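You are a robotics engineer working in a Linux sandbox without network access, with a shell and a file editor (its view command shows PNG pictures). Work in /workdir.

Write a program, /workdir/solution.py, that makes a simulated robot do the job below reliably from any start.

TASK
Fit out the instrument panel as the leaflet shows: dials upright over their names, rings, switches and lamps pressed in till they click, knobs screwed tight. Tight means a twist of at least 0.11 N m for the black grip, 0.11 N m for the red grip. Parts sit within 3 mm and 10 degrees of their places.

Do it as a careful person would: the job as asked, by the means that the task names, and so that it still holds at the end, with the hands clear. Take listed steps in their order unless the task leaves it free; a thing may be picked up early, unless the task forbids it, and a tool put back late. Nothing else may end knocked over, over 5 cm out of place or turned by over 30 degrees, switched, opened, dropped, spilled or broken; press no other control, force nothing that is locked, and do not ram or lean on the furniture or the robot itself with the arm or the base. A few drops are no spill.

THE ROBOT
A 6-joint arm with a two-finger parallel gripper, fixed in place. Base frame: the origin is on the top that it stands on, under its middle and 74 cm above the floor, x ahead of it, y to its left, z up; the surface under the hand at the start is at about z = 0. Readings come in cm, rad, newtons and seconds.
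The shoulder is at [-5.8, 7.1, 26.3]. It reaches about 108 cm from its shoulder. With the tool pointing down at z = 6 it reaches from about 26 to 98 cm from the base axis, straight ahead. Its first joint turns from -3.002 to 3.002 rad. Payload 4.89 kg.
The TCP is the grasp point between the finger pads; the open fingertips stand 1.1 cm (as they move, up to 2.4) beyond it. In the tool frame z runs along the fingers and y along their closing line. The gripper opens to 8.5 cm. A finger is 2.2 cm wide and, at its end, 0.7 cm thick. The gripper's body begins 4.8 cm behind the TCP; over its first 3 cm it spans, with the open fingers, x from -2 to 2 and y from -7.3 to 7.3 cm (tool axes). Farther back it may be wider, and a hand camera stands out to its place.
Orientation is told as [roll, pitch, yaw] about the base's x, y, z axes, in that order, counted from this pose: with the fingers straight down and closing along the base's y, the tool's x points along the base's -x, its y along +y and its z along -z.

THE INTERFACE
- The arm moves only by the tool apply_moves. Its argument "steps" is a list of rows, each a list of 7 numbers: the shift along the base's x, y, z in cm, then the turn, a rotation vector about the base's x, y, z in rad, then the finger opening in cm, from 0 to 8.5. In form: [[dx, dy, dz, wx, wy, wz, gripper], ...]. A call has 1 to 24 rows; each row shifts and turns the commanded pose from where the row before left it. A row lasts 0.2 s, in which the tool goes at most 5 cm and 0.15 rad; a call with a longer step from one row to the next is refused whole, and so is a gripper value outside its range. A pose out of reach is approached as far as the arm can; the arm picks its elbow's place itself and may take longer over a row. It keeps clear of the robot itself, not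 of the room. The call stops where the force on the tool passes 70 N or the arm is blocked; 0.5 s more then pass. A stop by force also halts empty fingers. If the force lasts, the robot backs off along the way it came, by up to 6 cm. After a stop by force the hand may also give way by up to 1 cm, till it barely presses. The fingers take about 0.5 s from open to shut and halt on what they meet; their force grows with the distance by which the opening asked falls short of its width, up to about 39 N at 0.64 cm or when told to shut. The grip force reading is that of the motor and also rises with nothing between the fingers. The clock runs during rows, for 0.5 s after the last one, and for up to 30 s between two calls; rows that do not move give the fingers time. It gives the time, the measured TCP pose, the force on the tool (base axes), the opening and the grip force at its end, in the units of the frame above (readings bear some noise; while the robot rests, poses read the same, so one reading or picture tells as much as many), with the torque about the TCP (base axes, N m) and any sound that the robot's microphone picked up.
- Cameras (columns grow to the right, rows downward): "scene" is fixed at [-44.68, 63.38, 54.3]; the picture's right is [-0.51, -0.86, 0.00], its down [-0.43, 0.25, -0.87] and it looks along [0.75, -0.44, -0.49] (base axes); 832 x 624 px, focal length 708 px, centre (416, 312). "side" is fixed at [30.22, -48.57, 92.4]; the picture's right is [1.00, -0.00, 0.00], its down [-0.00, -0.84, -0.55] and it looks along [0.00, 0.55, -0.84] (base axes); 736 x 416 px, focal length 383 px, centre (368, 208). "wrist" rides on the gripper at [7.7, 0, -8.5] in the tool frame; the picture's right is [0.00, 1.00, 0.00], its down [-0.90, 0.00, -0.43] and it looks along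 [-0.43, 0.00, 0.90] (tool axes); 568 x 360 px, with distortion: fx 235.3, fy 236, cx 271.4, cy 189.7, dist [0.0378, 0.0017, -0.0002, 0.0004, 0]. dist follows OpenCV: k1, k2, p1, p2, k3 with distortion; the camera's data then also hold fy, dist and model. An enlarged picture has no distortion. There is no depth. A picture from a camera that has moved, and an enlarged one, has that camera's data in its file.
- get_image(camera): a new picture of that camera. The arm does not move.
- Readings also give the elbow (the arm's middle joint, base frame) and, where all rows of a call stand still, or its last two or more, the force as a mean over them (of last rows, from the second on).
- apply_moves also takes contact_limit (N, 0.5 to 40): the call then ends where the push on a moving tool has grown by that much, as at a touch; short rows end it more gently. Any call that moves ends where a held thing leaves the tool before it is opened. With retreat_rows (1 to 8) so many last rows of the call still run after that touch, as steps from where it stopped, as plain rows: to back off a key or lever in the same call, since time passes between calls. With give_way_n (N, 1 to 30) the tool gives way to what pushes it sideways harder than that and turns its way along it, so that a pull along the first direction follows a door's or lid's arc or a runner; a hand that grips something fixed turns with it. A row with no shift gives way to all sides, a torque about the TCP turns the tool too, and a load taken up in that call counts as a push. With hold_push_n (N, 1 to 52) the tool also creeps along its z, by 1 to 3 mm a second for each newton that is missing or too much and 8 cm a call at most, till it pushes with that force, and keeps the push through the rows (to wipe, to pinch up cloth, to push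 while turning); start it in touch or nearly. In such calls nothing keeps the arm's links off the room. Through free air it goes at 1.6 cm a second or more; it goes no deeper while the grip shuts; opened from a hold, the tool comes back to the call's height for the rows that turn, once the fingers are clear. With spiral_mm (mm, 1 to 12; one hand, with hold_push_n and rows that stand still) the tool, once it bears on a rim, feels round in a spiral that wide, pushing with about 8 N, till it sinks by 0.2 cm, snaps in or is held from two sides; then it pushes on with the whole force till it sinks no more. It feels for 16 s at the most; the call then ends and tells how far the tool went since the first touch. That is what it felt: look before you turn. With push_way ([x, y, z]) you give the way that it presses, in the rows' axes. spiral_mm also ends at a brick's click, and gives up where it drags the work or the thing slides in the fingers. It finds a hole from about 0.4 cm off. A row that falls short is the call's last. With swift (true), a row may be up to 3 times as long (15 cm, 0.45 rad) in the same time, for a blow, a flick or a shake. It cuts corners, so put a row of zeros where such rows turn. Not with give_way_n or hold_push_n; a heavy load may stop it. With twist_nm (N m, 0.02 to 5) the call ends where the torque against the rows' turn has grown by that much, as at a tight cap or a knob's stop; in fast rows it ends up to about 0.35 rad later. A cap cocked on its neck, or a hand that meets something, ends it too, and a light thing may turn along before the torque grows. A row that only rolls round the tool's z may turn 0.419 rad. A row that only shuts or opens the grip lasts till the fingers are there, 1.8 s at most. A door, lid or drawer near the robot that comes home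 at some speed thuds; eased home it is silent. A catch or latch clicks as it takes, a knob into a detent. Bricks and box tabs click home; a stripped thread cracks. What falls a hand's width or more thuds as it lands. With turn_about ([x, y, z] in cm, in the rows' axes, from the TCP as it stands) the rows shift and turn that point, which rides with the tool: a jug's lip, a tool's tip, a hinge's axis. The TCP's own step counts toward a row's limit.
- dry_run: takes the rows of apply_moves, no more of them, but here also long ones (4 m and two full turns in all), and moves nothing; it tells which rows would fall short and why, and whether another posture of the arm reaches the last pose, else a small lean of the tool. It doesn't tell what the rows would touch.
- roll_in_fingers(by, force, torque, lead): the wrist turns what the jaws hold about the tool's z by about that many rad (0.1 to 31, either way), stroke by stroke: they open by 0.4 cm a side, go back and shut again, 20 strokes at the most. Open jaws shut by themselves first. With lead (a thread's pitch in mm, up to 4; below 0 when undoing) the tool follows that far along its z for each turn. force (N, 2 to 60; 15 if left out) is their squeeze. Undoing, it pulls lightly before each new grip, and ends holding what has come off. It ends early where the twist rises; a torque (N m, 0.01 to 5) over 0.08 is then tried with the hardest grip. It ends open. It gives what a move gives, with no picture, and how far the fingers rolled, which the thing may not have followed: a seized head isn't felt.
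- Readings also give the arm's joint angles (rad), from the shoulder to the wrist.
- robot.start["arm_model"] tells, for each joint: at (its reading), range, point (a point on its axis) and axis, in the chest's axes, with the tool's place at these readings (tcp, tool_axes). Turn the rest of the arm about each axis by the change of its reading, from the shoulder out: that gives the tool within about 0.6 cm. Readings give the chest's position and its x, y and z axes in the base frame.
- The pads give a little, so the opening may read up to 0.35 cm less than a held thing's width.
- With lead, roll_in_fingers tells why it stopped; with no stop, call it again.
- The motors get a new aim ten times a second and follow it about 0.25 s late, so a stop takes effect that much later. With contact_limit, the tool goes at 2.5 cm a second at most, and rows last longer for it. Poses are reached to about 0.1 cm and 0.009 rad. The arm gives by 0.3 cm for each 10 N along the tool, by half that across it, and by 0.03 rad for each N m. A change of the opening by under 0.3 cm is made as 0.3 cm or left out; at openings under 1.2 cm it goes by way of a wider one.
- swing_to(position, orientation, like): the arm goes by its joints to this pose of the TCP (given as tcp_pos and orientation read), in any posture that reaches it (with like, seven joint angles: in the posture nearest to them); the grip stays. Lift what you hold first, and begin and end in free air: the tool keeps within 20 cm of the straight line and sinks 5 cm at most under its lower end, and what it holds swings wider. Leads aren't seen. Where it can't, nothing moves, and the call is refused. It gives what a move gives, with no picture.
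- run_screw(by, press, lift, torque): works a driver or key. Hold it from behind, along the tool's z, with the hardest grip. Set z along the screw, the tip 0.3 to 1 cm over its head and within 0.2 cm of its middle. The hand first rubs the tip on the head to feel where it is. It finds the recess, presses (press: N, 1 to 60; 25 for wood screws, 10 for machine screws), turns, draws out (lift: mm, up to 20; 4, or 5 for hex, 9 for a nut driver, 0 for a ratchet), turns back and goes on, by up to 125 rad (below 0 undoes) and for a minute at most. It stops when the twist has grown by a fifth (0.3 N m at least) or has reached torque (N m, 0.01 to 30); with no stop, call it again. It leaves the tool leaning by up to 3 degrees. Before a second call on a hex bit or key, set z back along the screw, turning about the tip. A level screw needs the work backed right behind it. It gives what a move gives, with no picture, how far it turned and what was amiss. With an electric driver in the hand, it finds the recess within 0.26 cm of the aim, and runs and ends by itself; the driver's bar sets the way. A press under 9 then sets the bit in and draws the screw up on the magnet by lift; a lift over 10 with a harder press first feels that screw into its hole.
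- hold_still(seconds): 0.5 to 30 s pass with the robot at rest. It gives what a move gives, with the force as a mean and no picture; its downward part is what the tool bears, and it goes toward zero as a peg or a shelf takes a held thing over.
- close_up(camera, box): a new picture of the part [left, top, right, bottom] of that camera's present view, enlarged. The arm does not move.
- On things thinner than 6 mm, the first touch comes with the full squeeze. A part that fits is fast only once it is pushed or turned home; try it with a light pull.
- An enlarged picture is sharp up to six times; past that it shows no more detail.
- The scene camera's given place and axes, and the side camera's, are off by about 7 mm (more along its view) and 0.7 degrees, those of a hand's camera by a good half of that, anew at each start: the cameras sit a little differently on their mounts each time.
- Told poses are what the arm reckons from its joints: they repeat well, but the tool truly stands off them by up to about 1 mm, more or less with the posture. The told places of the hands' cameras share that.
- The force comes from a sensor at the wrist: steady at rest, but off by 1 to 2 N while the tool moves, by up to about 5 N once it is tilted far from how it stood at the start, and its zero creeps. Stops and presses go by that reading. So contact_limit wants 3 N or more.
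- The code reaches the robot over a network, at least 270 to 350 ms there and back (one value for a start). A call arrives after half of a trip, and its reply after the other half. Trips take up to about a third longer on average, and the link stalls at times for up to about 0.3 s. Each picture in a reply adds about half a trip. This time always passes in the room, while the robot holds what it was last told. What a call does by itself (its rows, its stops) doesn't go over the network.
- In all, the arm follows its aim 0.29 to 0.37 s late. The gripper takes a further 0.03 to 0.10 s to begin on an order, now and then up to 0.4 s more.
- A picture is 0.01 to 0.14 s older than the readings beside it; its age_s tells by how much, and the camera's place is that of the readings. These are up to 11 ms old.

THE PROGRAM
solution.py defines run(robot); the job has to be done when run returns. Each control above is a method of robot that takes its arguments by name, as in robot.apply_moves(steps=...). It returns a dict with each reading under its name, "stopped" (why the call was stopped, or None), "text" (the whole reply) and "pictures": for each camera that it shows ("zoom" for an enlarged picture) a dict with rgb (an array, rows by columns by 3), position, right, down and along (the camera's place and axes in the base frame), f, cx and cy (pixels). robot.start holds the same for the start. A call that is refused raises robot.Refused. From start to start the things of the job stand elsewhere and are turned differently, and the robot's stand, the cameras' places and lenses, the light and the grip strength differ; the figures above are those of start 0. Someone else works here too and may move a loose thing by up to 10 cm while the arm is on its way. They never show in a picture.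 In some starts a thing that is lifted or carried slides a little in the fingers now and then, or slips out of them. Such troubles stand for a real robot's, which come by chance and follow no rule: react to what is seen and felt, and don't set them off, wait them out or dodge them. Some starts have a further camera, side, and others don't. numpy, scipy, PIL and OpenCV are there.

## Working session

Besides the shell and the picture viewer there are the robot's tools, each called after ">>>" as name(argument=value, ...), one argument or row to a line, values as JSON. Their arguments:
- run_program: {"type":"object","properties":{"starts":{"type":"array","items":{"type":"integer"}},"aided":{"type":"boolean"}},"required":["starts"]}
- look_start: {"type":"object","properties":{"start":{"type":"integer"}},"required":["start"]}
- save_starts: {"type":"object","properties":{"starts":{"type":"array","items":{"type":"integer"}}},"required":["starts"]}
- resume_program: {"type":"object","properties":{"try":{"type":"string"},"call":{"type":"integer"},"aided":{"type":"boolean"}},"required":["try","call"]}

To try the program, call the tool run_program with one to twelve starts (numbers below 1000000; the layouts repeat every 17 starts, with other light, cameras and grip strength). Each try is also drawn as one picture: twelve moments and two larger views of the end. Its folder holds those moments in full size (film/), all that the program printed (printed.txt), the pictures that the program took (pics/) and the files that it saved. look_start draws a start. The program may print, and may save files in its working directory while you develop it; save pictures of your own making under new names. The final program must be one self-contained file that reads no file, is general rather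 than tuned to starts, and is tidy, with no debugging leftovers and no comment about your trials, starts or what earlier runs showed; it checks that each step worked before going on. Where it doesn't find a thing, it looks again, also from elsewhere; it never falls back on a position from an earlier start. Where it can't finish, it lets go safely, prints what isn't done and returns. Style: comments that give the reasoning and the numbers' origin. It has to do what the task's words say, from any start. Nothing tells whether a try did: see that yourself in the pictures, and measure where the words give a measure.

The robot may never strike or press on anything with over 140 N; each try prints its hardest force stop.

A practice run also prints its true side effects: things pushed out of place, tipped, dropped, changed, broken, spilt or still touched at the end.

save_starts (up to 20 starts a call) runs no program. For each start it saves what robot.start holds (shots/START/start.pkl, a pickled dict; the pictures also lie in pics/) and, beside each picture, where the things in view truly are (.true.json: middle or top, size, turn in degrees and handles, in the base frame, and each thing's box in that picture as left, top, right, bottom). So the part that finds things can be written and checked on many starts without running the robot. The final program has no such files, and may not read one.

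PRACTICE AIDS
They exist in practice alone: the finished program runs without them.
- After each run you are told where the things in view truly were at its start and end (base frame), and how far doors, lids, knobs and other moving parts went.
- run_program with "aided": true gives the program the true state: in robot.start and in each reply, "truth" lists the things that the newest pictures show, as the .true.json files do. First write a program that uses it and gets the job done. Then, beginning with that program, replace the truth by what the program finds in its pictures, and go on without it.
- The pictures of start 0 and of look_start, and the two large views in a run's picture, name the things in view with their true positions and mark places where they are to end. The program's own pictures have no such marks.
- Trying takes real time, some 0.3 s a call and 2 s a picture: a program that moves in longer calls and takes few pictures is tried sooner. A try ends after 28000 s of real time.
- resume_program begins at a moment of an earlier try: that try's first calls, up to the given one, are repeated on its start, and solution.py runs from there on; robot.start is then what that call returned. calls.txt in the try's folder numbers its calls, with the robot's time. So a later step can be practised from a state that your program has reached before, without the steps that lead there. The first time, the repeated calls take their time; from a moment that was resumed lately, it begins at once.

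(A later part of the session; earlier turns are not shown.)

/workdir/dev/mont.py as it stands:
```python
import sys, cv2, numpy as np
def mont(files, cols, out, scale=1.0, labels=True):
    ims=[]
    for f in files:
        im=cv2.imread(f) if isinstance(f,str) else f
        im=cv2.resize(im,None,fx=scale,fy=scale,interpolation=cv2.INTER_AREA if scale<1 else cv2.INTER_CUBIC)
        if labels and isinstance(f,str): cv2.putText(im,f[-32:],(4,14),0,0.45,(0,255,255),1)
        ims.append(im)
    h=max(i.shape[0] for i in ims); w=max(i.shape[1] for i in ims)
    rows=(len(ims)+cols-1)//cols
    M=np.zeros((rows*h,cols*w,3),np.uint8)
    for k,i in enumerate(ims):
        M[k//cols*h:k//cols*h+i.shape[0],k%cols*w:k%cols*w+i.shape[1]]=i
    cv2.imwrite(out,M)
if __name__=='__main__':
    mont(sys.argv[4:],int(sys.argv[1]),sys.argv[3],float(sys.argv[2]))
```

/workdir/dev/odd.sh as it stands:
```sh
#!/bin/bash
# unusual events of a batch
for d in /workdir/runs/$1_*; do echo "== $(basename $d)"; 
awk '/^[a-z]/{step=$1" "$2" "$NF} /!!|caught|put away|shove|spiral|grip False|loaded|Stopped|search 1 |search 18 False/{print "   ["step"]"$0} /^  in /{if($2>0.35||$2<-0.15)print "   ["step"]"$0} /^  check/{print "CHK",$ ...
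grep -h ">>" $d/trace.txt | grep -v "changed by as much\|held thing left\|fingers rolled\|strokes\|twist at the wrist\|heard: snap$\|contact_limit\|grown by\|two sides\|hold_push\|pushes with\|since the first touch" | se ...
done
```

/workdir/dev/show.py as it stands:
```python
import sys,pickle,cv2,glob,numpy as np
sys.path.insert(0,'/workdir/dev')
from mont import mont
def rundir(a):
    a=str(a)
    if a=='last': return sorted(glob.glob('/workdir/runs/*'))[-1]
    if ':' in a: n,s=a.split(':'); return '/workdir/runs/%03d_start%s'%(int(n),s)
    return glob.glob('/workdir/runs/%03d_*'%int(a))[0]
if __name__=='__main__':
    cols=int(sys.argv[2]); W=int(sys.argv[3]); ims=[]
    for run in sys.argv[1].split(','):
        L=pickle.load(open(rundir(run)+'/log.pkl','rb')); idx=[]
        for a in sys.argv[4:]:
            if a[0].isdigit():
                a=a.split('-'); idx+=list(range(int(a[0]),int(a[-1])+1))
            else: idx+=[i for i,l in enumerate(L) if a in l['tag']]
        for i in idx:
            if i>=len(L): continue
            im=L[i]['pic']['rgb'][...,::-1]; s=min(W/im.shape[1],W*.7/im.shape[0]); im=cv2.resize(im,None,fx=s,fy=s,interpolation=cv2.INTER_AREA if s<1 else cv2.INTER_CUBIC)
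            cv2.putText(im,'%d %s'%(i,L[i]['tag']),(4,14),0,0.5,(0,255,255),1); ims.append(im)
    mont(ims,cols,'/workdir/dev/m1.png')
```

>>> run_program(
  starts=[5028,6003,6005,6006,6007,6009,6010,6012,6015,6016],
  aided=true,
)

```text
start 5028: the program ran to its end; ended at 1494 s after 660 calls; force stops 0; side effects: none; picture: runs/032_start5028/film.png
truly, at the start (base frame, cm): fuel gauge middle [33.8, 35.0, 1.7], turned -76.0 degrees; speed gauge middle [12.4, 32.3, 1.7], turned -88.0 degrees; horizon gauge middle [34.0, 46.1, 1.7], turned -85.0 degrees; altitude gauge middle [27.3, 53.5, 1.7], turned -26.0 degrees; engine gauge middle [20.3, 41.6, 1.7], turned -82.0 degrees; starter key middle [43.5, -22.0, 2.6], turned -90.0 degrees; bezel ring middle [17.2, -5.2, 0.8], turned -90.0 degrees; bezel ring middle [22.8, -14.2, 0.8], turned -70.0 degrees; bezel ring middle [19.4, -34.1, 0.8], turned -101.0 degrees; bezel ring middle [39.1, -9.9, 0.8], turned -62.0 degrees; bezel ring middle [29.2, -26.5, 0.8], turned -66.0 degrees; toggle middle [43.5, 46.5, 2.6], turned -90.0 degrees; toggle middle [43.5, 42.0, 2.6], turned -90.0 degrees; toggle middle [43.5, 37.5, 2.6], turned -90.0 degrees; red lens middle [43.5, -26.5, 2.4], turned -90.0 degrees; green lens middle [43.5, -17.5, 2.4], turned -90.0 degrees
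truly, at the end (base frame, cm): fuel gauge middle [33.7, 23.8, 3.5], turned -90.0 degrees; speed gauge middle [39.5, 17.8, 3.5], turned -90.0 degrees; horizon gauge middle [40.7, 10.1, 3.5], turned -90.0 degrees; altitude gauge middle [39.5, 2.2, 3.5], turned -90.0 degrees; engine gauge middle [33.7, -3.7, 3.5], turned -90.0 degrees; starter key middle [33.5, 10.0, 4.9], turned -90.0 degrees; bezel ring middle [33.7, -3.7, 4.8], turned -30.0 degrees; bezel ring middle [33.7, 23.7, 4.8], turned 35.0 degrees; bezel ring middle [40.7, 10.0, 4.8], turned 3.0 degrees; bezel ring middle [39.5, 17.8, 4.8], turned -48.0 degrees; bezel ring middle [39.5, 2.2, 4.8], turned -36.0 degrees; toggle middle [28.5, 14.5, 4.5], turned -90.0 degrees; toggle middle [28.5, 5.5, 4.5], turned -90.0 degrees; toggle middle [28.5, 10.0, 4.5], turned -90.0 degrees; red lens middle [33.5, 14.5, 4.3], turned -60.0 degrees; green lens middle [33.5, 5.5, 4.3], turned -60.0 degrees
The panel is fitted out.

start 6003: the program ran to its end; ended at 1451 s after 653 calls; force stops 0; side effects: none; picture: runs/032_start6003/film.png
truly, at the start (base frame, cm): fuel gauge middle [25.8, 36.4, 1.7], turned -45.0 degrees; speed gauge middle [16.3, 32.5, 1.7], turned -53.0 degrees; horizon gauge middle [8.9, 28.0, 1.7], turned -22.0 degrees; altitude gauge middle [-7.3, 27.7, 1.7], turned -27.0 degrees; engine gauge middle [6.9, 43.1, 1.7], turned -68.0 degrees; starter key middle [60.5, 1.0, 2.6], turned -45.0 degrees; bezel ring middle [39.3, -7.5, 0.8], turned -44.0 degrees; bezel ring middle [46.8, -10.9, 0.8], turned -50.0 degrees; bezel ring middle [53.8, -16.7, 0.8], turned -38.0 degrees; bezel ring middle [47.4, 4.7, 0.8], turned -54.0 degrees; bezel ring middle [52.6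, -4.2, 0.8], turned -18.0 degrees; toggle middle [12.0, 49.5, 2.6], turned -45.0 degrees; toggle middle [15.2, 46.3, 2.6], turned -45.0 degrees; toggle middle [18.4, 43.1, 2.6], turned -45.0 degrees; red lens middle [63.6, -2.1, 2.4], turned -45.0 degrees; green lens middle [57.3, 4.2, 2.4], turned -45.0 degrees
truly, at the end (base frame, cm): fuel gauge middle [21.2, 26.5, 3.5], turned -45.0 degrees; speed gauge middle [29.5, 26.4, 3.5], turned -45.0 degrees; horizon gauge middle [35.9, 21.7, 3.5], turned -45.0 degrees; altitude gauge middle [40.5, 15.3, 3.5], turned -45.0 degrees; engine gauge middle [40.6, 7.0, 3.5], turned -45.0 degrees; starter key middle [30.8, 16.7, 4.9], turned -45.0 degrees; bezel ring middle [40.6, 7.1, 4.8], turned 2.0 degrees; bezel ring middle [35.9, 21.7, 4.8], turned -50.0 degrees; bezel ring middle [40.5, 15.3, 4.8], turned 37.0 degrees; bezel ring middle [29.5, 26.4, 4.8], turned 21.0 degrees; bezel ring middle [21.2, 26.4, 4.8], turned 86.0 degrees; toggle middle [24.0, 16.3, 4.5], turned -45.0 degrees; toggle middle [27.2, 13.1, 4.5], turned -45.0 degrees; toggle middle [30.4, 9.9, 4.5], turned -45.0 degrees; red lens middle [27.6, 19.8, 4.3], turned 0.0 degrees; green lens middle [33.9, 13.4, 4.3], turned -60.0 degrees
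The panel is fitted out.

start 6005: the program ran to its end; ended at 1369 s after 721 calls; force stops 1, the hardest at 164 N; side effects: none; picture: runs/032_start6005/film.png
truly, at the start (base frame, cm): fuel gauge middle [40.7, 28.3, 1.7], turned -62.0 degrees; speed gauge middle [32.0, 35.2, 1.7], turned -160.0 degrees; horizon gauge middle [33.6, 46.3, 1.7], turned -88.0 degrees; altitude gauge middle [25.4, 53.2, 1.7], turned -13.0 degrees; engine gauge middle [15.7, 42.0, 1.7], turned -115.0 degrees; starter key middle [43.5, -22.0, 2.6], turned -90.0 degrees; bezel ring middle [22.3, -12.5, 0.8], turned -72.0 degrees; bezel ring middle [17.7, -22.5, 0.8], turned -86.0 degrees; bezel ring middle [19.3, -34.6, 0.8], turned -91.0 degrees; bezel ring middle [35.6, -14.6, 0.8], turned -106.0 degrees; bezel ring middle [27.1, -21.5, 0.8], turned -68.0 degrees; toggle middle [43.5, 46.5, 2.6], turned -90.0 degrees; toggle middle [43.5, 42.0, 2.6], turned -90.0 degrees; toggle middle [43.5, 37.5, 2.6], turned -90.0 degrees; red lens middle [43.5, -26.5, 2.4], turned -90.0 degrees; green lens middle [43.5, -17.5, 2.4], turned -90.0 degrees
truly, at the end (base frame, cm): fuel gauge middle [33.7, 23.7, 3.5], turned -90.0 degrees; speed gauge middle [39.5, 17.8, 3.5], turned -90.0 degrees; horizon gauge middle [40.8, 10.0, 3.5], turned -88.0 degrees; altitude gauge middle [39.5, 2.1, 3.5], turned -90.0 degrees; engine gauge middle [33.6, -3.7, 3.5], turned -90.0 degrees; starter key middle [43.5, -22.0, 2.6], turned -90.0 degrees; bezel ring middle [40.7, 10.0, 6.3], turned 60.0 degrees; bezel ring middle [39.5, 2.2, 4.8], turned 35.0 degrees; bezel ring middle [39.5, 17.8, 4.8], turned -1.0 degrees; bezel ring middle [33.7, 23.7, 4.8], turned -31.0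 degrees; bezel ring middle [40.7, 10.0, 4.8], turned -64.0 degrees; toggle middle [43.5, 46.5, 2.6], turned -90.0 degrees; toggle middle [43.5, 42.0, 2.6], turned -90.0 degrees; toggle middle [43.5, 37.5, 2.6], turned -90.0 degrees; red lens middle [43.5, -26.5, 2.4], turned -90.0 degrees; green lens middle [43.5, -17.5, 2.4], turned -90.0 degrees
Stopped at the bezel ring: it was not found.
Not fitted: bezel ring, toggle, toggle, toggle, red lens, green lens, black knob, red knob, starter key.

start 6006: the program ran to its end; ended at 1493 s after 645 calls; force stops 0; side effects: none; picture: runs/032_start6006/film.png
truly, at the start (base frame, cm): fuel gauge middle [37.5, 30.8, 1.7], turned -77.0 degrees; speed gauge middle [15.8, 29.3, 1.7], turned -161.0 degrees; horizon gauge middle [36.9, 40.3, 1.7], turned -89.0 degrees; altitude gauge middle [21.4, 52.2, 1.7], turned -4.0 degrees; engine gauge middle [18.0, 38.5, 1.7], turned -121.0 degrees; starter key middle [43.5, -22.0, 2.6], turned -90.0 degrees; bezel ring middle [18.7, -14.2, 0.8], turned -107.0 degrees; bezel ring middle [24.8, -23.5, 0.8], turned -112.0 degrees; bezel ring middle [24.8, -35.7, 0.8], turned -122.0 degrees; bezel ring middle [33.2, -13.1, 0.8], turned -105.0 degrees; bezel ring middle [35.4, -26.2, 0.8], turned -104.0 degrees; toggle middle [43.5, 46.5, 2.6], turned -90.0 degrees; toggle middle [43.5, 42.0, 2.6], turned -90.0 degrees; toggle middle [43.5, 37.5, 2.6], turned -90.0 degrees; red lens middle [43.5, -26.5, 2.4], turned -90.0 degrees; green lens middle [43.5, -17.5, 2.4], turned -90.0 degrees
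truly, at the end (base frame, cm): fuel gauge middle [33.7, 23.7, 3.5], turned -89.0 degrees; speed gauge middle [39.5, 17.8, 3.5], turned -90.0 degrees; horizon gauge middle [40.7, 10.0, 3.5], turned -90.0 degrees; altitude gauge middle [39.5, 2.2, 3.5], turned -90.0 degrees; engine gauge middle [33.7, -3.7, 3.5], turned -90.0 degrees; starter key middle [33.5, 10.0, 4.9], turned -90.0 degrees; bezel ring middle [33.7, -3.7, 4.8], turned -103.0 degrees; bezel ring middle [40.7, 10.0, 4.8], turned 23.0 degrees; bezel ring middle [39.5, 2.2, 4.8], turned -2.0 degrees; bezel ring middle [33.7, 23.7, 4.8], turned 29.0 degrees; bezel ring middle [39.5, 17.8, 4.8], turned 30.0 degrees; toggle middle [28.5, 14.5, 4.5], turned -90.0 degrees; toggle middle [28.5, 10.0, 4.5], turned -90.0 degrees; toggle middle [28.5, 5.5, 4.5], turned -90.0 degrees; red lens middle [33.5, 14.5, 4.3], turned -60.0 degrees; green lens middle [33.5, 5.5, 4.3], turned -90.0 degrees
The panel is fitted out.

start 6007: the program ran to its end; ended at 1520 s after 653 calls; force stops 0; side effects: none; picture: runs/032_start6007/film.png
truly, at the start (base frame, cm): fuel gauge middle [43.3, 19.5, 1.7], turned -54.0 degrees; speed gauge middle [20.5, 19.5, 1.7], turned -141.0 degrees; horizon gauge middle [35.3, 26.7, 1.7], turned -88.0 degrees; altitude gauge middle [12.0, 36.1, 1.7], turned -64.0 degrees; engine gauge middle [24.7, 28.1, 1.7], turned -92.0 degrees; starter key middle [43.5, -32.0, 2.6], turned -90.0 degrees; bezel ring middle [16.8, -12.3, 0.8], turned -92.0 degrees; bezel ring middle [19.5, -22.3, 0.8], turned -56.0 degrees; bezel ring middle [12.6, -34.1, 0.8], turned -93.0 degrees; bezel ring middle [43.9, -17.3, 0.8], turned -99.0 degrees; bezel ring middle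 [35.1, -34.8, 0.8], turned -53.0 degrees; toggle middle [43.5, 36.5, 2.6], turned -90.0 degrees; toggle middle [43.5, 32.0, 2.6], turned -90.0 degrees; toggle middle [43.5, 27.5, 2.6], turned -90.0 degrees; red lens middle [43.5, -36.5, 2.4], turned -90.0 degrees; green lens middle [43.5, -27.5, 2.4], turned -90.0 degrees
truly, at the end (base frame, cm): fuel gauge middle [33.7, 13.7, 3.5], turned -89.0 degrees; speed gauge middle [39.5, 7.7, 3.5], turned -91.0 degrees; horizon gauge middle [40.7, -0.1, 3.5], turned -90.0 degrees; altitude gauge middle [39.5, -7.8, 3.5], turned -90.0 degrees; engine gauge middle [33.7, -13.7, 3.5], turned -90.0 degrees; starter key middle [33.5, 0.0, 4.9], turned -90.0 degrees; bezel ring middle [33.7, -13.7, 4.8], turned -63.0 degrees; bezel ring middle [39.5, 7.8, 4.8], turned -41.0 degrees; bezel ring middle [39.5, -7.8, 4.8], turned 26.0 degrees; bezel ring middle [40.7, 0.0, 4.8], turned -54.0 degrees; bezel ring middle [33.7, 13.7, 4.8], turned 82.0 degrees; toggle middle [28.5, 4.5, 4.5], turned -90.0 degrees; toggle middle [28.5, -4.5, 4.5], turned -90.0 degrees; toggle middle [28.5, 0.0, 4.5], turned -90.0 degrees; red lens middle [33.5, 4.5, 4.3], turned -90.0 degrees; green lens middle [33.5, -4.5, 4.3], turned -105.0 degrees
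The panel is fitted out.

start 6009: the program ran to its end; ended at 907 s after 449 calls; force stops 0; side effects: none; picture: runs/032_start6009/film.png
truly, at the start (base frame, cm): fuel gauge middle [14.4, 34.5, 1.7], turned 2.0 degrees; speed gauge middle [4.2, 18.8, 1.7], turned -105.0 degrees; horizon gauge middle [9.0, 26.5, 1.7], turned -36.0 degrees; altitude gauge middle [-12.1, 33.2, 1.7], turned 26.0 degrees; engine gauge middle [1.3, 35.0, 1.7], turned -65.0 degrees; starter key middle [60.5, 1.1, 2.6], turned -45.0 degrees; bezel ring middle [40.2, -8.5, 0.8], turned -65.0 degrees; bezel ring middle [45.8, -15.7, 0.8], turned -10.0 degrees; bezel ring middle [55.6, -22.1, 0.8], turned -64.0 degrees; bezel ring middle [49.6, 6.5, 0.8], turned -62.0 degrees; bezel ring middle [54.6, -10.1, 0.8], turned -41.0 degrees; toggle middle [12.0, 49.5, 2.6], turned -45.0 degrees; toggle middle [15.2, 46.3, 2.6], turned -45.0 degrees; toggle middle [18.4, 43.1, 2.6], turned -45.0 degrees; red lens middle [63.6, -2.1, 2.4], turned -45.0 degrees; green lens middle [57.3, 4.2, 2.4], turned -45.0 degrees
truly, at the end (base frame, cm): fuel gauge middle [21.3, 26.5, 3.5], turned -45.0 degrees; speed gauge middle [29.5, 26.3, 3.5], turned -46.0 degrees; horizon gauge middle [35.9, 21.7, 3.5], turned -38.0 degrees; altitude gauge middle [40.6, 15.3, 3.5], turned -45.0 degrees; engine gauge middle [40.6, 7.0, 3.5], turned -47.0 degrees; starter key middle [60.5, 1.1, 2.6], turned -45.0 degrees; bezel ring middle [29.5, 26.4, 4.8], turned 55.0 degrees; bezel ring middle [45.8, -15.7, 0.8], turned -10.0 degrees; bezel ring middle [49.1, -1.8, 0.8], turned 163.0 degrees; bezel ring middle [21.2, 26.4, 4.8], turned -62.0 degrees; bezel ring middle [31.7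, 21.0, 5.4], turned 82.0 degrees; toggle middle [12.0, 49.5, 2.6], turned -45.0 degrees; toggle middle [15.2, 46.3, 2.6], turned -45.0 degrees; toggle middle [18.4, 43.1, 2.6], turned -45.0 degrees; red lens middle [63.6, -2.1, 2.4], turned -45.0 degrees; green lens middle [57.3, 4.2, 2.4], turned -45.0 degrees
Stopped at the bezel ring: it did not go into its seat.
Not fitted: bezel ring, bezel ring, bezel ring, toggle, toggle, toggle, red lens, green lens, black knob, red knob, starter key.

start 6010: the program ran to its end; ended at 1357 s after 605 calls; force stops 0; side effects: none; picture: runs/032_start6010/film.png
truly, at the start (base frame, cm): fuel gauge middle [18.6, 34.1, 1.7], turned -23.0 degrees; horizon gauge middle [7.3, 23.7, 1.7], turned -49.0 degrees; altitude gauge middle [-9.1, 42.8, 1.7], turned 34.0 degrees; engine gauge middle [6.3, 36.3, 1.7], turned -65.0 degrees; starter key middle [60.5, 1.0, 2.6], turned -45.0 degrees; bezel ring middle [32.8, -9.0, 0.8], turned -65.0 degrees; bezel ring middle [41.5, -20.6, 0.8], turned -16.0 degrees; bezel ring middle [48.3, -13.9, 0.8], turned -43.0 degrees; bezel ring middle [47.1, 3.7, 0.8], turned -80.0 degrees; bezel ring middle [42.5, -5.0, 0.8], turned -44.0 degrees; toggle middle [12.0, 49.5, 2.6], turned -45.0 degrees; toggle middle [15.2, 46.3, 2.6], turned -45.0 degrees; toggle middle [18.4, 43.1, 2.6], turned -45.0 degrees; red lens middle [63.6, -2.1, 2.4], turned -45.0 degrees; green lens middle [57.3, 4.2, 2.4], turned -45.0 degrees; black grip middle [61.7, -10.5, 0.9], turned -38.0 degrees
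truly, at the end (base frame, cm): fuel gauge middle [21.2, 26.4, 3.5], turned -44.0 degrees; speed gauge middle [29.5, 26.4, 3.5], turned -45.0 degrees; horizon gauge middle [35.8, 21.7, 3.5], turned -45.0 degrees; altitude gauge middle [40.5, 15.3, 3.5], turned -45.0 degrees; engine gauge middle [40.6, 7.1, 3.5], turned -45.0 degrees; starter key middle [30.7, 16.7, 4.9], turned -45.0 degrees; bezel ring middle [40.5, 15.3, 4.8], turned 25.0 degrees; bezel ring middle [40.6, 7.1, 4.8], turned 14.0 degrees; bezel ring middle [35.9, 21.7, 4.8], turned 46.0 degrees; bezel ring middle [29.5, 26.4, 4.8], turned -64.0 degrees; bezel ring middle [21.2, 26.4, 4.8], turned 76.0 degrees; toggle middle [27.2, 13.1, 4.5], turned -45.0 degrees; toggle middle [30.4, 9.9, 4.5], turned -45.0 degrees; toggle middle [24.0, 16.3, 4.5], turned -45.0 degrees; red lens middle [27.6, 19.8, 4.3], turned 0.0 degrees; green lens middle [33.9, 13.4, 4.3], turned -45.0 degrees
The panel is fitted out.

start 6012: the program ran to its end; ended at 1355 s after 605 calls; force stops 0; side effects: none; picture: runs/032_start6012/film.png
truly, at the start (base frame, cm): fuel gauge middle [34.7, 72.8, 1.7], turned -50.0 degrees; speed gauge middle [16.9, 64.7, 1.7], turned -116.0 degrees; horizon gauge middle [36.5, 80.2, 1.7], turned -93.0 degrees; altitude gauge middle [21.8, 95.1, 1.7], turned -29.0 degrees; engine gauge middle [18.7, 78.0, 1.7], turned -92.0 degrees; starter key middle [43.5, 18.0, 2.6], turned -90.0 degrees; bezel ring middle [15.7, 32.9, 0.8], turned -57.0 degrees; bezel ring middle [25.1, 21.5, 0.8], turned -60.0 degrees; bezel ring middle [35.3, 3.1, 0.8], turned -85.0 degrees; bezel ring middle [45.1, 33.6, 0.8], turned -117.0 degrees; bezel ring middle [37.6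, 24.4, 0.8], turned -83.0 degrees; toggle middle [43.5, 86.5, 2.6], turned -90.0 degrees; toggle middle [43.5, 82.0, 2.6], turned -90.0 degrees; toggle middle [43.5, 77.5, 2.6], turned -90.0 degrees; red lens middle [43.5, 13.5, 2.4], turned -90.0 degrees; green lens middle [43.5, 22.5, 2.4], turned -90.0 degrees
truly, at the end (base frame, cm): fuel gauge middle [33.7, 63.7, 3.5], turned -89.0 degrees; speed gauge middle [39.5, 57.9, 3.5], turned -90.0 degrees; horizon gauge middle [40.7, 50.1, 3.5], turned -90.0 degrees; altitude gauge middle [39.5, 42.2, 3.5], turned -90.0 degrees; engine gauge middle [33.7, 36.3, 3.5], turned -90.0 degrees; starter key middle [33.4, 50.0, 4.9], turned -90.0 degrees; bezel ring middle [40.7, 50.0, 4.8], turned -27.0 degrees; bezel ring middle [33.7, 36.3, 4.8], turned -57.0 degrees; bezel ring middle [39.5, 42.2, 4.8], turned -85.0 degrees; bezel ring middle [33.7, 63.7, 4.8], turned -57.0 degrees; bezel ring middle [39.5, 57.8, 4.8], turned -23.0 degrees; toggle middle [28.5, 45.5, 4.5], turned -90.0 degrees; toggle middle [28.5, 50.0, 4.5], turned -90.0 degrees; toggle middle [28.5, 54.5, 4.5], turned -90.0 degrees; red lens middle [33.5, 54.5, 4.3], turned 0.0 degrees; green lens middle [33.5, 45.5, 4.3], turned -45.0 degrees
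The panel is fitted out.

start 6015: the program ran to its end; ended at 1352 s after 613 calls; force stops 0; side effects: none; picture: runs/032_start6015/film.png
truly, at the start (base frame, cm): fuel gauge middle [36.1, 49.9, 1.7], turned -67.0 degrees; speed gauge middle [14.2, 52.0, 1.7], turned -120.0 degrees; horizon gauge middle [22.2, 54.3, 1.7], turned -106.0 degrees; altitude gauge middle [35.5, 64.8, 1.7], turned -50.0 degrees; engine gauge middle [26.6, 63.5, 1.7], turned -123.0 degrees; starter key middle [43.5, -2.0, 2.6], turned -90.0 degrees; bezel ring middle [22.7, 8.0, 0.8], turned -71.0 degrees; bezel ring middle [17.4, -5.6, 0.8], turned -81.0 degrees; bezel ring middle [33.3, -18.1, 0.8], turned -91.0 degrees; bezel ring middle [36.7, 5.3, 0.8], turned -87.0 degrees; bezel ring middle [27.4, -5.0, 0.8], turned -81.0 degrees; toggle middle [43.5, 66.5, 2.6], turned -90.0 degrees; toggle middle [43.5, 62.0, 2.6], turned -90.0 degrees; toggle middle [43.5, 57.5, 2.6], turned -90.0 degrees; red lens middle [43.5, -6.5, 2.4], turned -90.0 degrees; green lens middle [43.5, 2.5, 2.4], turned -90.0 degrees
truly, at the end (base frame, cm): fuel gauge middle [33.7, 43.7, 3.5], turned -90.0 degrees; speed gauge middle [39.5, 37.8, 3.5], turned -90.0 degrees; horizon gauge middle [40.7, 30.0, 3.5], turned -90.0 degrees; altitude gauge middle [39.5, 22.2, 3.5], turned -89.0 degrees; engine gauge middle [33.7, 16.4, 3.5], turned -90.0 degrees; starter key middle [33.5, 30.1, 4.9], turned -90.0 degrees; bezel ring middle [39.5, 22.2, 4.8], turned -11.0 degrees; bezel ring middle [33.7, 16.3, 4.8], turned 15.0 degrees; bezel ring middle [39.5, 37.8, 4.8], turned 29.0 degrees; bezel ring middle [33.7, 43.7, 4.8], turned 18.0 degrees; bezel ring middle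 [40.7, 30.0, 4.8], turned -51.0 degrees; toggle middle [28.5, 34.5, 4.5], turned -90.0 degrees; toggle middle [28.5, 30.0, 4.5], turned -90.0 degrees; toggle middle [28.5, 25.5, 4.5], turned -90.0 degrees; red lens middle [33.5, 34.5, 4.3], turned 0.0 degrees; green lens middle [33.5, 25.5, 4.3], turned -45.0 degrees
The panel is fitted out.

start 6016: the program ran to its end; ended at 1446 s after 629 calls; force stops 0; side effects: none; picture: runs/032_start6016/film.png
truly, at the start (base frame, cm): fuel gauge middle [23.7, 36.5, 1.7], turned -29.0 degrees; speed gauge middle [0.2, 20.2, 1.7], turned -108.0 degrees; horizon gauge middle [11.7, 33.3, 1.7], turned -13.0 degrees; altitude gauge middle [-6.1, 27.7, 1.7], turned -2.0 degrees; engine gauge middle [-0.2, 38.7, 1.7], turned -35.0 degrees; starter key middle [60.5, 1.1, 2.6], turned -45.0 degrees; bezel ring middle [33.8, -12.9, 0.8], turned -50.0 degrees; bezel ring middle [45.3, -16.1, 0.8], turned -53.0 degrees; bezel ring middle [56.3, -18.1, 0.8], turned -64.0 degrees; bezel ring middle [47.6, -1.1, 0.8], turned -52.0 degrees; bezel ring middle [53.6, -8.5, 0.8], turned -37.0 degrees; toggle middle [12.0, 49.5, 2.6], turned -45.0 degrees; toggle middle [15.2, 46.3, 2.6], turned -45.0 degrees; toggle middle [18.4, 43.1, 2.6], turned -45.0 degrees; red lens middle [63.6, -2.1, 2.4], turned -45.0 degrees; green lens middle [57.3, 4.2, 2.4], turned -45.0 degrees
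truly, at the end (base frame, cm): fuel gauge middle [21.2, 26.5, 3.5], turned -44.0 degrees; speed gauge middle [29.5, 26.4, 3.5], turned -45.0 degrees; horizon gauge middle [35.8, 21.8, 3.5], turned -41.0 degrees; altitude gauge middle [40.6, 15.4, 3.5], turned -44.0 degrees; engine gauge middle [40.6, 7.1, 3.5], turned -45.0 degrees; starter key middle [30.8, 16.6, 4.9], turned -45.0 degrees; bezel ring middle [40.6, 7.1, 4.8], turned -20.0 degrees; bezel ring middle [40.5, 15.3, 4.8], turned 22.0 degrees; bezel ring middle [35.9, 21.7, 4.8], turned -49.0 degrees; bezel ring middle [21.2, 26.4, 4.8], turned 53.0 degrees; bezel ring middle [29.5, 26.4, 4.8], turned 54.0 degrees; toggle middle [27.2, 13.1, 4.5], turned -45.0 degrees; toggle middle [30.4, 9.9, 4.5], turned -45.0 degrees; toggle middle [24.0, 16.3, 4.5], turned -45.0 degrees; red lens middle [27.6, 19.8, 4.3], turned -45.0 degrees; green lens middle [33.9, 13.4, 4.3], turned 0.0 degrees
The panel is fitted out.
```

```bash
cd /workdir; dev/odd.sh 032; grep -h "^panel" runs/032_*/short.txt; awk '/^bezel ring/{f=1} f' runs/032_start6005/short.txt | uniq | head -50 | cut -c1-110
```

```text
== 032_start5028
   [bezel ring #254]  grip False lean 0.0 posture -1 gap 6.94
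   [red knob #578]  put away 2.65
== 032_start6003
   [speed gauge #86]  grip False lean 0.0 posture 1 gap 6.12
   [black knob #544]  put away 2.63
   [black knob #544]  shove from z 9.37
== 032_start6005
   [bezel ring #253]  shove from z 7.51
   [bezel ring #253]  spiral from z 7.46
   [bezel ring #253]  caught False
   [bezel ring #253]  !! insert it did not go into its seat
   [bezel ring #253]  !! fit it did not go into its seat
   [bezel ring #253]  put away 0.0
   [bezel ring #281]  shove from z 7.75
   [bezel ring #281]  spiral from z 7.75
   [bezel ring #281]  caught True
   [bezel ring #281]  in 1.69 [0.04 0.13]  
   [bezel ring #281]  put away 5.52
   [bezel ring #281]  !! check_dial it turned its dial
   [bezel ring #281]  !! fit it turned its dial
   [horizon gauge #333]  shove from z 8.18
      1     >> heard: pop
      1     >> stopped in row N: the force on the tool passed its limit at N N (the readings are from after the stop); the commanded pose is now the measured one
== 032_start6006
   [bezel ring #319]  in -0.24 [-0.12  0.  ]  
   [black knob #534]  shove from z 9.48
   [red knob #562]  put away 2.6
== 032_start6007
   [toggle 827.9 #448]  shove from z 7.13
   [red knob #571]  put away 2.59
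== 032_start6009
   [speed gauge #82]  grip False lean 0.5 posture 1 gap 6.12
   [engine gauge #178]  shove from z 6.85
   [engine gauge #178]  spiral from z 6.85
   [engine gauge #178]  caught True
   [engine gauge #178]  in 0.75 [-0.06  0.  ] spiral 
   [bezel ring #241]  !! fit the way was cut short
   [bezel ring #241]  put away 0.0
   [bezel ring #259]  shove from z 7.27
   [bezel ring #295]  shove from z 8.82
   [bezel ring #295]  spiral from z 8.81
   [bezel ring #295]  caught False
   [bezel ring #295]  !! insert it did not go into its seat
   [bezel ring #295]  !! fit it did not go into its seat
   [bezel ring #295]  put away 5.48
== 032_start6010
   [toggle 593.6 #352]  grip False lean 0.2 posture 1 gap 2.4
   [toggle 753.5 #432]  shove from z 7.20
   [red knob #550]  shove from z 9.47
   [red knob #550]  spiral from z 9.47
== 032_start6012
   [toggle 705.3 #411]  in 0.37 [0.04 0.02]  
   [black knob #499]  shove from z 9.57
   [red knob #527]  put away 2.62
   [starter key #576]  shove from z 9.20
   [starter key #576]  spiral from z 9.20
== 032_start6015
   [speed gauge #85]  shove from z 7.96
   [horizon gauge #109]  grip False lean 0.0 posture 1 gap 6.12
   [black knob #533]  shove from z 9.37
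== 032_start6016
   [horizon gauge #113]  shove from z 6.94
   [horizon gauge #113]  spiral from z 6.93
   [horizon gauge #113]  caught True
   [horizon gauge #113]  in 0.70 [-0.11  0.08]  
   [red knob #572]  shove from z 9.55
   [red knob #572]  spiral from z 9.55
   [starter key #601]  shove from z 8.91
   [starter key #601]  spiral from z 8.91
panel [33.47 10.07] 270.15 [ 0.14  0.12 -0.24] [-2.1 -2.5 -7.1  1.1 -1.   0.6 -4.6]
panel [30.78 16.62] 314.90 [-0.14 -0.35  0.39] [-5.  -1.5  4.5  0.1 -0.3 -0.8 -0.5]
panel [33.49  9.99] 269.91 [ 0.22  0.21 -0.56] [-4.5 -5.5  2.9 -1.4  0.8  0.3  0.2]
panel [33.55  9.96] 269.96 [-0.09 -0.01 -1.29] [ 4.4  0.1  5.4  2.1 -2.9 -1.6 -0.1]
panel [ 3.351e+01 -2.000e-02] 269.92 [-0.3   0.07  0.06] [ 2.8  6.6  5.9  0.3 -0.8  0.6  0.3]
panel [30.73 16.6 ] 314.89 [0.12 0.11 0.16] [-0.6  1.6 -0.1 -6.   3.8  0.5 -0. ]
panel [30.78 16.62] 314.98 [0.1  0.2  0.93] [ 2.1 -9.5  7.5  0.7 -0.3  0.1 -0.1]
panel [33.47 49.96] 269.94 [ 0.19 -0.33  0.1 ] [-0.1 -1.4  2.9 -3.   3.5  1.9 -0.6]
panel [33.46 30.03] 269.99 [ 0.03 -0.07  0.17] [ 3.9  3.4 -1.2 -2.7  1.3  1.1 -0.2]
panel [30.74 16.64] 315.12 [ 0.01 -0.45  0.55] [ 1.5  3.3 -4.3  0.9 -0.9 -0.6 -2. ]
bezel ring 345.9 -1 #186
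  seen bezel ring [-0.08  0.  ] 0.0 0.42
  grip True lean 0.0 posture -1 gap 5.52
  in 0.12 [ 0. -0.]  
  check fuel gauge [0.   0.05] 0.3 0.92
  pressed 24
bezel ring 398.7 -1 #217
  seen bezel ring [ 0.34 -0.61] 0.0 0.34
  seen bezel ring [0.01 0.04] 0.0 0.44
  grip True lean 0.0 posture -1 gap 5.52
  in 0.13 [-0.01  0.  ]  
  check speed gauge [0.   0.05] -0.2 0.96
  pressed 24
bezel ring 458.4 -1 #253
  seen bezel ring [-0.39 -0.3 ] 0.0 0.35
  grip True lean 0.0 posture -1 gap 5.52
  shove from z 7.51
  spiral from z 7.46
  caught False
  !! insert it did not go into its seat
  !! fit it did not go into its seat
  put away 0.0
bezel ring 510.3 -1 #281
  seen bezel ring [-0.01 -0.06] 0.0 0.39
  grip True lean 0.0 posture -1 gap 5.49
  shove from z 7.75
  spiral from z 7.75
  caught True
  in 1.69 [0.04 0.13]  
  check horizon gauge [-0.14  0.35] 15.0 0.82
  grip True lean 0.0 posture -1 gap 5.52
  put away 5.52
  !! check_dial it turned its dial
  !! fit it turned its dial
horizon gauge 614.9 -1 #333
  grip True lean 0.0 posture -1 gap 4.76
  shove from z 8.18
  spiral from z 7.73
  caught True
  in 0.03 [0.13 0.41]  
  check horizon gauge [0.05 0.12] 2.5 0.99
bezel ring 685.2 -1 #362
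  seen bezel ring [0.01 0.02] 90.1 0.39
  grip True lean 0.0 posture -1 gap 5.52
  in 0.12 [ 0.   -0.03]  
  check horizon gauge [0.14 0.26] 3.1 0.89
  pressed 10
bezel ring 731.5 -1 #391
  seen bezel ring [-0.07  0.  ] 0.0 0.48
  grip True lean 0.35 posture -1 gap 5.52
```

```bash
cd /workdir && awk '/^bezel ring/{f=1} f' runs/032_start6009/short.txt | uniq | tail -n +11 | head -50 | cut -c1-110
```

```text
  put away 0.0
bezel ring 480.2 -1 #259
  seen bezel ring [0.02 0.  ] 0.0 0.46
  grip True lean 0.0 posture -1 gap 5.52
  shove from z 7.27
  in 0.17 [ 0.02 -0.01]  
  check speed gauge [0. 0.] -0.8 0.96
  pressed 24
bezel ring 542.6 -1 #295
  seen bezel ring [ 0.01 -0.01] 0.0 0.45
  grip True lean 0.0 posture -1 gap 5.52
  shove from z 8.82
  spiral from z 8.81
  caught False
  !! insert it did not go into its seat
  !! fit it did not go into its seat
  put away 5.48
bezel ring 636.1 -1 #333
  seen bezel ring [0.07 0.15] -150.0 0.45
  grip True lean 0.0 posture -1 gap 5.48
  shove from z 9.02
  spiral from z 8.90
  caught False
  !! insert it did not go into its seat
  !! fit it did not go into its seat
  put away 5.44
bezel ring 723.2 -1 #370
  seen bezel ring [0.14 0.11] 0.0 0.42
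  grip True lean 0.0 posture -1 gap 5.44
  shove from z 8.93
  spiral from z 8.83
  caught False
  !! insert it did not go into its seat
  !! fit it did not go into its seat
  put away 5.4
bezel ring 810.1 -1 #407
  seen bezel ring [-0.31 -0.26] -120.0 0.43
  grip True lean 0.0 posture -1 gap 5.4
  shove from z 8.91
  spiral from z 8.89
  caught False
  !! insert it did not go into its seat
  !! fit it did not go into its seat
Stopped at the bezel ring: it did not go into its seat.
  put away 5.4
Not fitted: bezel ring, bezel ring, bezel ring, toggle, toggle, toggle, red lens, green lens, black knob, red 
```

```bash
cd /workdir && awk '/== bezel ring 458.4/{f=1} /== bezel ring 510.3/{f=0} f' runs/032_start6005/trace.txt | cut -c1-220; grep -B12 -A4 "passed its limit" runs/032_start6005/trace.txt | cut -c1-200 | tail -8; echo; awk '/== bezel ring .* #241/{f=1} /== bezel ring 480.2/{f=0} f' runs/032_start6009/trace.txt | cut -c1-220
```

```text
== bezel ring 458.4 -1 #253
#256 apply g/follow t 463.0 p [27.98, -21.19, 11.58] o [-0.002, 0.0, 0.003] F [-0.1, 0.7, -0.1] T [-0.06, -0.04, -0.01] gap 8.51 0.0 
   [pic 37 look]
   [pic 38 close_look]
==   seen bezel ring [-0.39 -0.3 ] 0.0 0.35
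#259 apply g/grip t 466.1 p [27.59, -21.49, 11.59] o [0.0, -0.002, 0.003] F [-0.08, 0.95, -0.24] T [-0.13, -0.03, -0.01] gap 6.92 0.0 
#260 apply g/grip t 467.5 p [27.62, -21.5, 7.0] o [0.0, 0.0, 0.003] F [-0.5, 0.4, -0.1] T [-0.02, -0.09, 0.01] gap 6.92 0.0 
#261 apply g/grip t 472.5 p [27.61, -21.55, 2.29] o [0.0, -0.002, 0.003] F [0.0, 0.2, -0.3] T [0.01, -0.02, -0.01] gap 6.92 0.0 {'contact_limit': 7}
#262 apply g/settle t 473.9 p [27.61, -21.55, 2.29] o [0.0, -0.002, 0.003] F [0.02, 0.44, -0.26] T [-0.06, 0.01, -0.01] gap 6.92 0.1 
#263 apply g/settle t 475.3 p [27.53, -21.42, 2.29] o [0.0, -0.002, 0.003] F [-0.4, 0.8, 0.2] T [-0.09, -0.1, -0.02] gap 6.92 0.0 
#264 apply g/settle t 476.8 p [27.62, -21.43, 2.28] o [0.0, -0.002, 0.003] F [-0.2, 0.7, 0.2] T [-0.06, -0.06, -0.02] gap 6.92 0.0 
#265 apply g/jaws t 478.6 p [27.63, -21.45, 2.31] o [0.0, 0.0, 0.003] F [-0.1, 0.56, 1.88] T [-0.05, 0.0, -0.02] gap 5.52 43.5 
#266 apply g/jaws t 480.2 p [27.63, -21.46, 2.31] o [0.0, 0.0, 0.003] F [-0.01, 0.3, 2.53] T [-0.02, -0.12, -0.02] gap 5.52 44.0 
#267 apply g/grip t 482.2 p [27.63, -21.5, 4.23] o [0.0, -0.002, 0.003] F [0.0, 0.8, -0.9] T [-0.12, -0.05, -0.01] gap 5.52 44.0 
#268 apply g/back_out t 484.0 p [27.58, -21.51, 11.54] o [0.0, -0.002, 0.003] F [-0.34, 0.98, 0.31] T [-0.08, -0.08, -0.01] gap 5.52 43.5 
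==   grip True lean 0.0 posture -1 gap 5.52
#271 apply g/follow t 488.0 p [40.69, 10.05, 9.13] o [0.002, -0.002, 0.785] F [0.1, 0.4, 0.1] T [-0.04, -0.02, 0.03] gap 5.52 43.4 
#272 apply g/settle t 489.4 p [40.71, 10.02, 9.13] o [0.002, 0.0, 0.785] F [0.1, 0.6, 0.2] T [-0.06, -0.02, 0.02] gap 5.52 43.4 
#273 apply g/touch_down t 493.1 p [40.73, 10.01, 7.51] o [0.002, 0.0, 0.785] F [-0.2, 1.0, 0.9] T [-0.12, -0.11, 0.02] gap 5.52 43.8 {'contact_limit': 5}
    >> stopped in row 15: the force on the tool changed by as much as was asked
==   shove from z 7.51
#274 apply g/insert t 495.1 p [40.72, 9.99, 7.46] o [0.007, -0.002, 0.785] F [-0.12, 0.44, 8.11] T [-0.03, 0.04, 0.02] gap 5.52 43.6 {'hold_push_n': 10, 'push_way': [0, 0, -1]}
==   spiral from z 7.46
#275 apply g/insert t 500.1 p [40.18, 10.47, 7.98] o [0.0, -0.002, 0.78] F [-1.19, 0.81, 8.63] T [-0.28, -0.49, -0.01] gap 1.23 3.6 {'hold_push_n': 10, 'push_way': [0, 0, -1], 'spiral_mm': 5}
    >> the tool went since the first touch: [-0.49, 0.46, 0.5]
    >> heard: snap
    >> stopped in row 5: the force on the tool passed its limit at 164 N (the readings are from after the stop); the commanded pose is now the measured one
#276 apply g/ease t 501.5 p [40.48, 10.31, 7.67] o [-0.021, 0.0, 0.778] F [0.2, 0.6, 0.0] T [-0.07, -0.02, 0.0] gap 0.0 39.7 
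#277 apply g/caught t 503.5 p [40.26, 10.56, 7.67] o [0.0, -0.005, 0.778] F [-0.41, 0.69, -0.15] T [-0.13, -0.09, 0.0] gap 0.0 39.2 
#278 apply g/caught t 505.9 p [40.63, 10.07, 7.67] o [0.0, -0.005, 0.778] F [-0.23, 0.78, -0.39] T [-0.08, -0.11, 0.03] gap 0.0 39.5 
#279 apply g/caught t 507.3 p [40.44, 10.34, 7.66] o [0.0, -0.005, 0.778] F [-0.6, 0.5, 0.1] T [-0.04, -0.1, 0.0] gap 0.0 39.5 
==   caught False
#280 apply g/rise t 508.7 p [40.42, 10.33, 9.23] o [0.0, -0.005, 0.778] F [0.1, 0.6, -0.7] T [-0.07, 0.0, -0.01] gap 0.0 39.3 
==   !! insert it did not go into its seat
==   !! fit it did not go into its seat
==   put away 0.0
#281 apply g/jaws t 510.3 p [40.43, 10.33, 9.23] o [0.0, -0.005, 0.778] F [-0.16, 0.58, -0.76] T [-0.06, -0.03, 0.0] gap 0.0 39.6 
#275 apply g/insert t 500.1 p [40.18, 10.47, 7.98] o [0.0, -0.002, 0.78] F [-1.19, 0.81, 8.63] T [-0.28, -0.49, -0.01] gap 1.23 3.6 {'hold_push_n': 10, 'push_way': [0, 0, -1], 'spiral_mm': 5}
    >> the tool went since the first touch: [-0.49, 0.46, 0.5]
    >> heard: snap
    >> stopped in row 5: the force on the tool passed its limit at 164 N (the readings are from after the stop); the commanded pose is now the measured one
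#276 apply g/ease t 501.5 p [40.48, 10.31, 7.67] o [-0.021, 0.0, 0.778] F [0.2, 0.6, 0.0] T [-0.07, -0.02, 0.0] gap 0.0 39.7 
#277 apply g/caught t 503.5 p [40.26, 10.56, 7.67] o [0.0, -0.005, 0.778] F [-0.41, 0.69, -0.15] T [-0.13, -0.09, 0.0] gap 0.0 39.2 
#278 apply g/caught t 505.9 p [40.63, 10.07, 7.67] o [0.0, -0.005, 0.778] F [-0.23, 0.78, -0.39] T [-0.08, -0.11, 0.03] gap 0.0 39.5 
#279 apply g/caught t 507.3 p [40.44, 10.34, 7.66] o [0.0, -0.005, 0.778] F [-0.6, 0.5, 0.1] T [-0.04, -0.1, 0.0] gap 0.0 39.5 

== bezel ring 447.0 -1 #241
#244 apply g/follow t 453.0 p [54.65, -10.01, 11.57] o [0.002, -0.002, 0.262] F [0.2, 1.2, 0.0] T [-0.2, 0.03, 0.0] gap 8.52 0.1 
   [pic 37 look]
   [pic 38 close_look]
==   seen bezel ring [-0.02 -0.1 ] 0.0 0.46
#247 apply g/grip t 456.4 p [54.64, -10.15, 11.54] o [0.0, -0.002, 0.264] F [-0.05, 0.7, 0.05] T [-0.08, -0.01, 0.0] gap 6.84 0.0 
#248 apply g/grip t 457.8 p [54.65, -10.15, 6.94] o [0.002, -0.002, 0.264] F [0.4, 0.7, 0.0] T [-0.11, 0.05, 0.02] gap 6.84 0.0 
#249 apply g/grip t 462.9 p [54.68, -10.2, 2.23] o [0.002, -0.002, 0.264] F [0.0, 0.9, 0.1] T [-0.13, -0.01, 0.0] gap 6.84 0.1 {'contact_limit': 7}
#250 apply g/settle t 464.3 p [54.67, -10.2, 2.23] o [0.002, -0.002, 0.264] F [0.0, 1.3, -0.2] T [-0.19, -0.02, 0.0] gap 6.84 0.2 
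#251 apply g/settle t 465.7 p [54.58, -10.15, 2.23] o [0.0, -0.002, 0.264] F [0.2, 0.5, -0.2] T [-0.07, 0.01, 0.0] gap 6.84 0.0 
#252 apply g/jaws t 468.0 p [54.58, -10.15, 2.24] o [0.002, -0.002, 0.264] F [0.18, 0.74, 0.04] T [-0.13, 0.0, 0.0] gap 5.48 40.9 
#253 apply g/jaws t 469.6 p [54.58, -10.15, 2.24] o [0.002, -0.002, 0.264] F [0.19, 0.75, 0.07] T [-0.12, -0.01, 0.0] gap 5.48 41.6 
#254 apply g/grip t 471.6 p [54.65, -10.2, 4.19] o [0.002, -0.002, 0.264] F [0.5, 1.1, -0.4] T [-0.16, 0.05, 0.01] gap 5.48 40.5 
#255 apply g/back_out t 473.5 p [54.62, -10.17, 11.52] o [0.0, -0.002, 0.264] F [-0.36, 0.9, 0.44] T [-0.08, -0.03, 0.0] gap 5.48 41.6 
==   grip True lean 0.0 posture -1 gap 5.48
#258 apply g/follow t 478.5 p [29.54, 26.27, 8.95] o [-0.002, -0.002, 2.098] F [0.4, 0.4, -0.1] T [-0.08, 0.04, -0.01] gap 0.0 37.1 
    >> stopped in row 16: the held thing left the tool; the commanded pose is now the measured one
==   !! fit the way was cut short
==   put away 0.0
#259 apply g/jaws t 480.2 p [29.57, 26.24, 8.95] o [0.0, 0.0, 2.098] F [0.04, 0.51, -0.18] T [-0.12, 0.01, -0.01] gap 0.0 37.2 
```

```bash
cd /workdir && python3 dev/show.py 32:6005 3 450 32-35 37-38
```

```text
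(no output)
```

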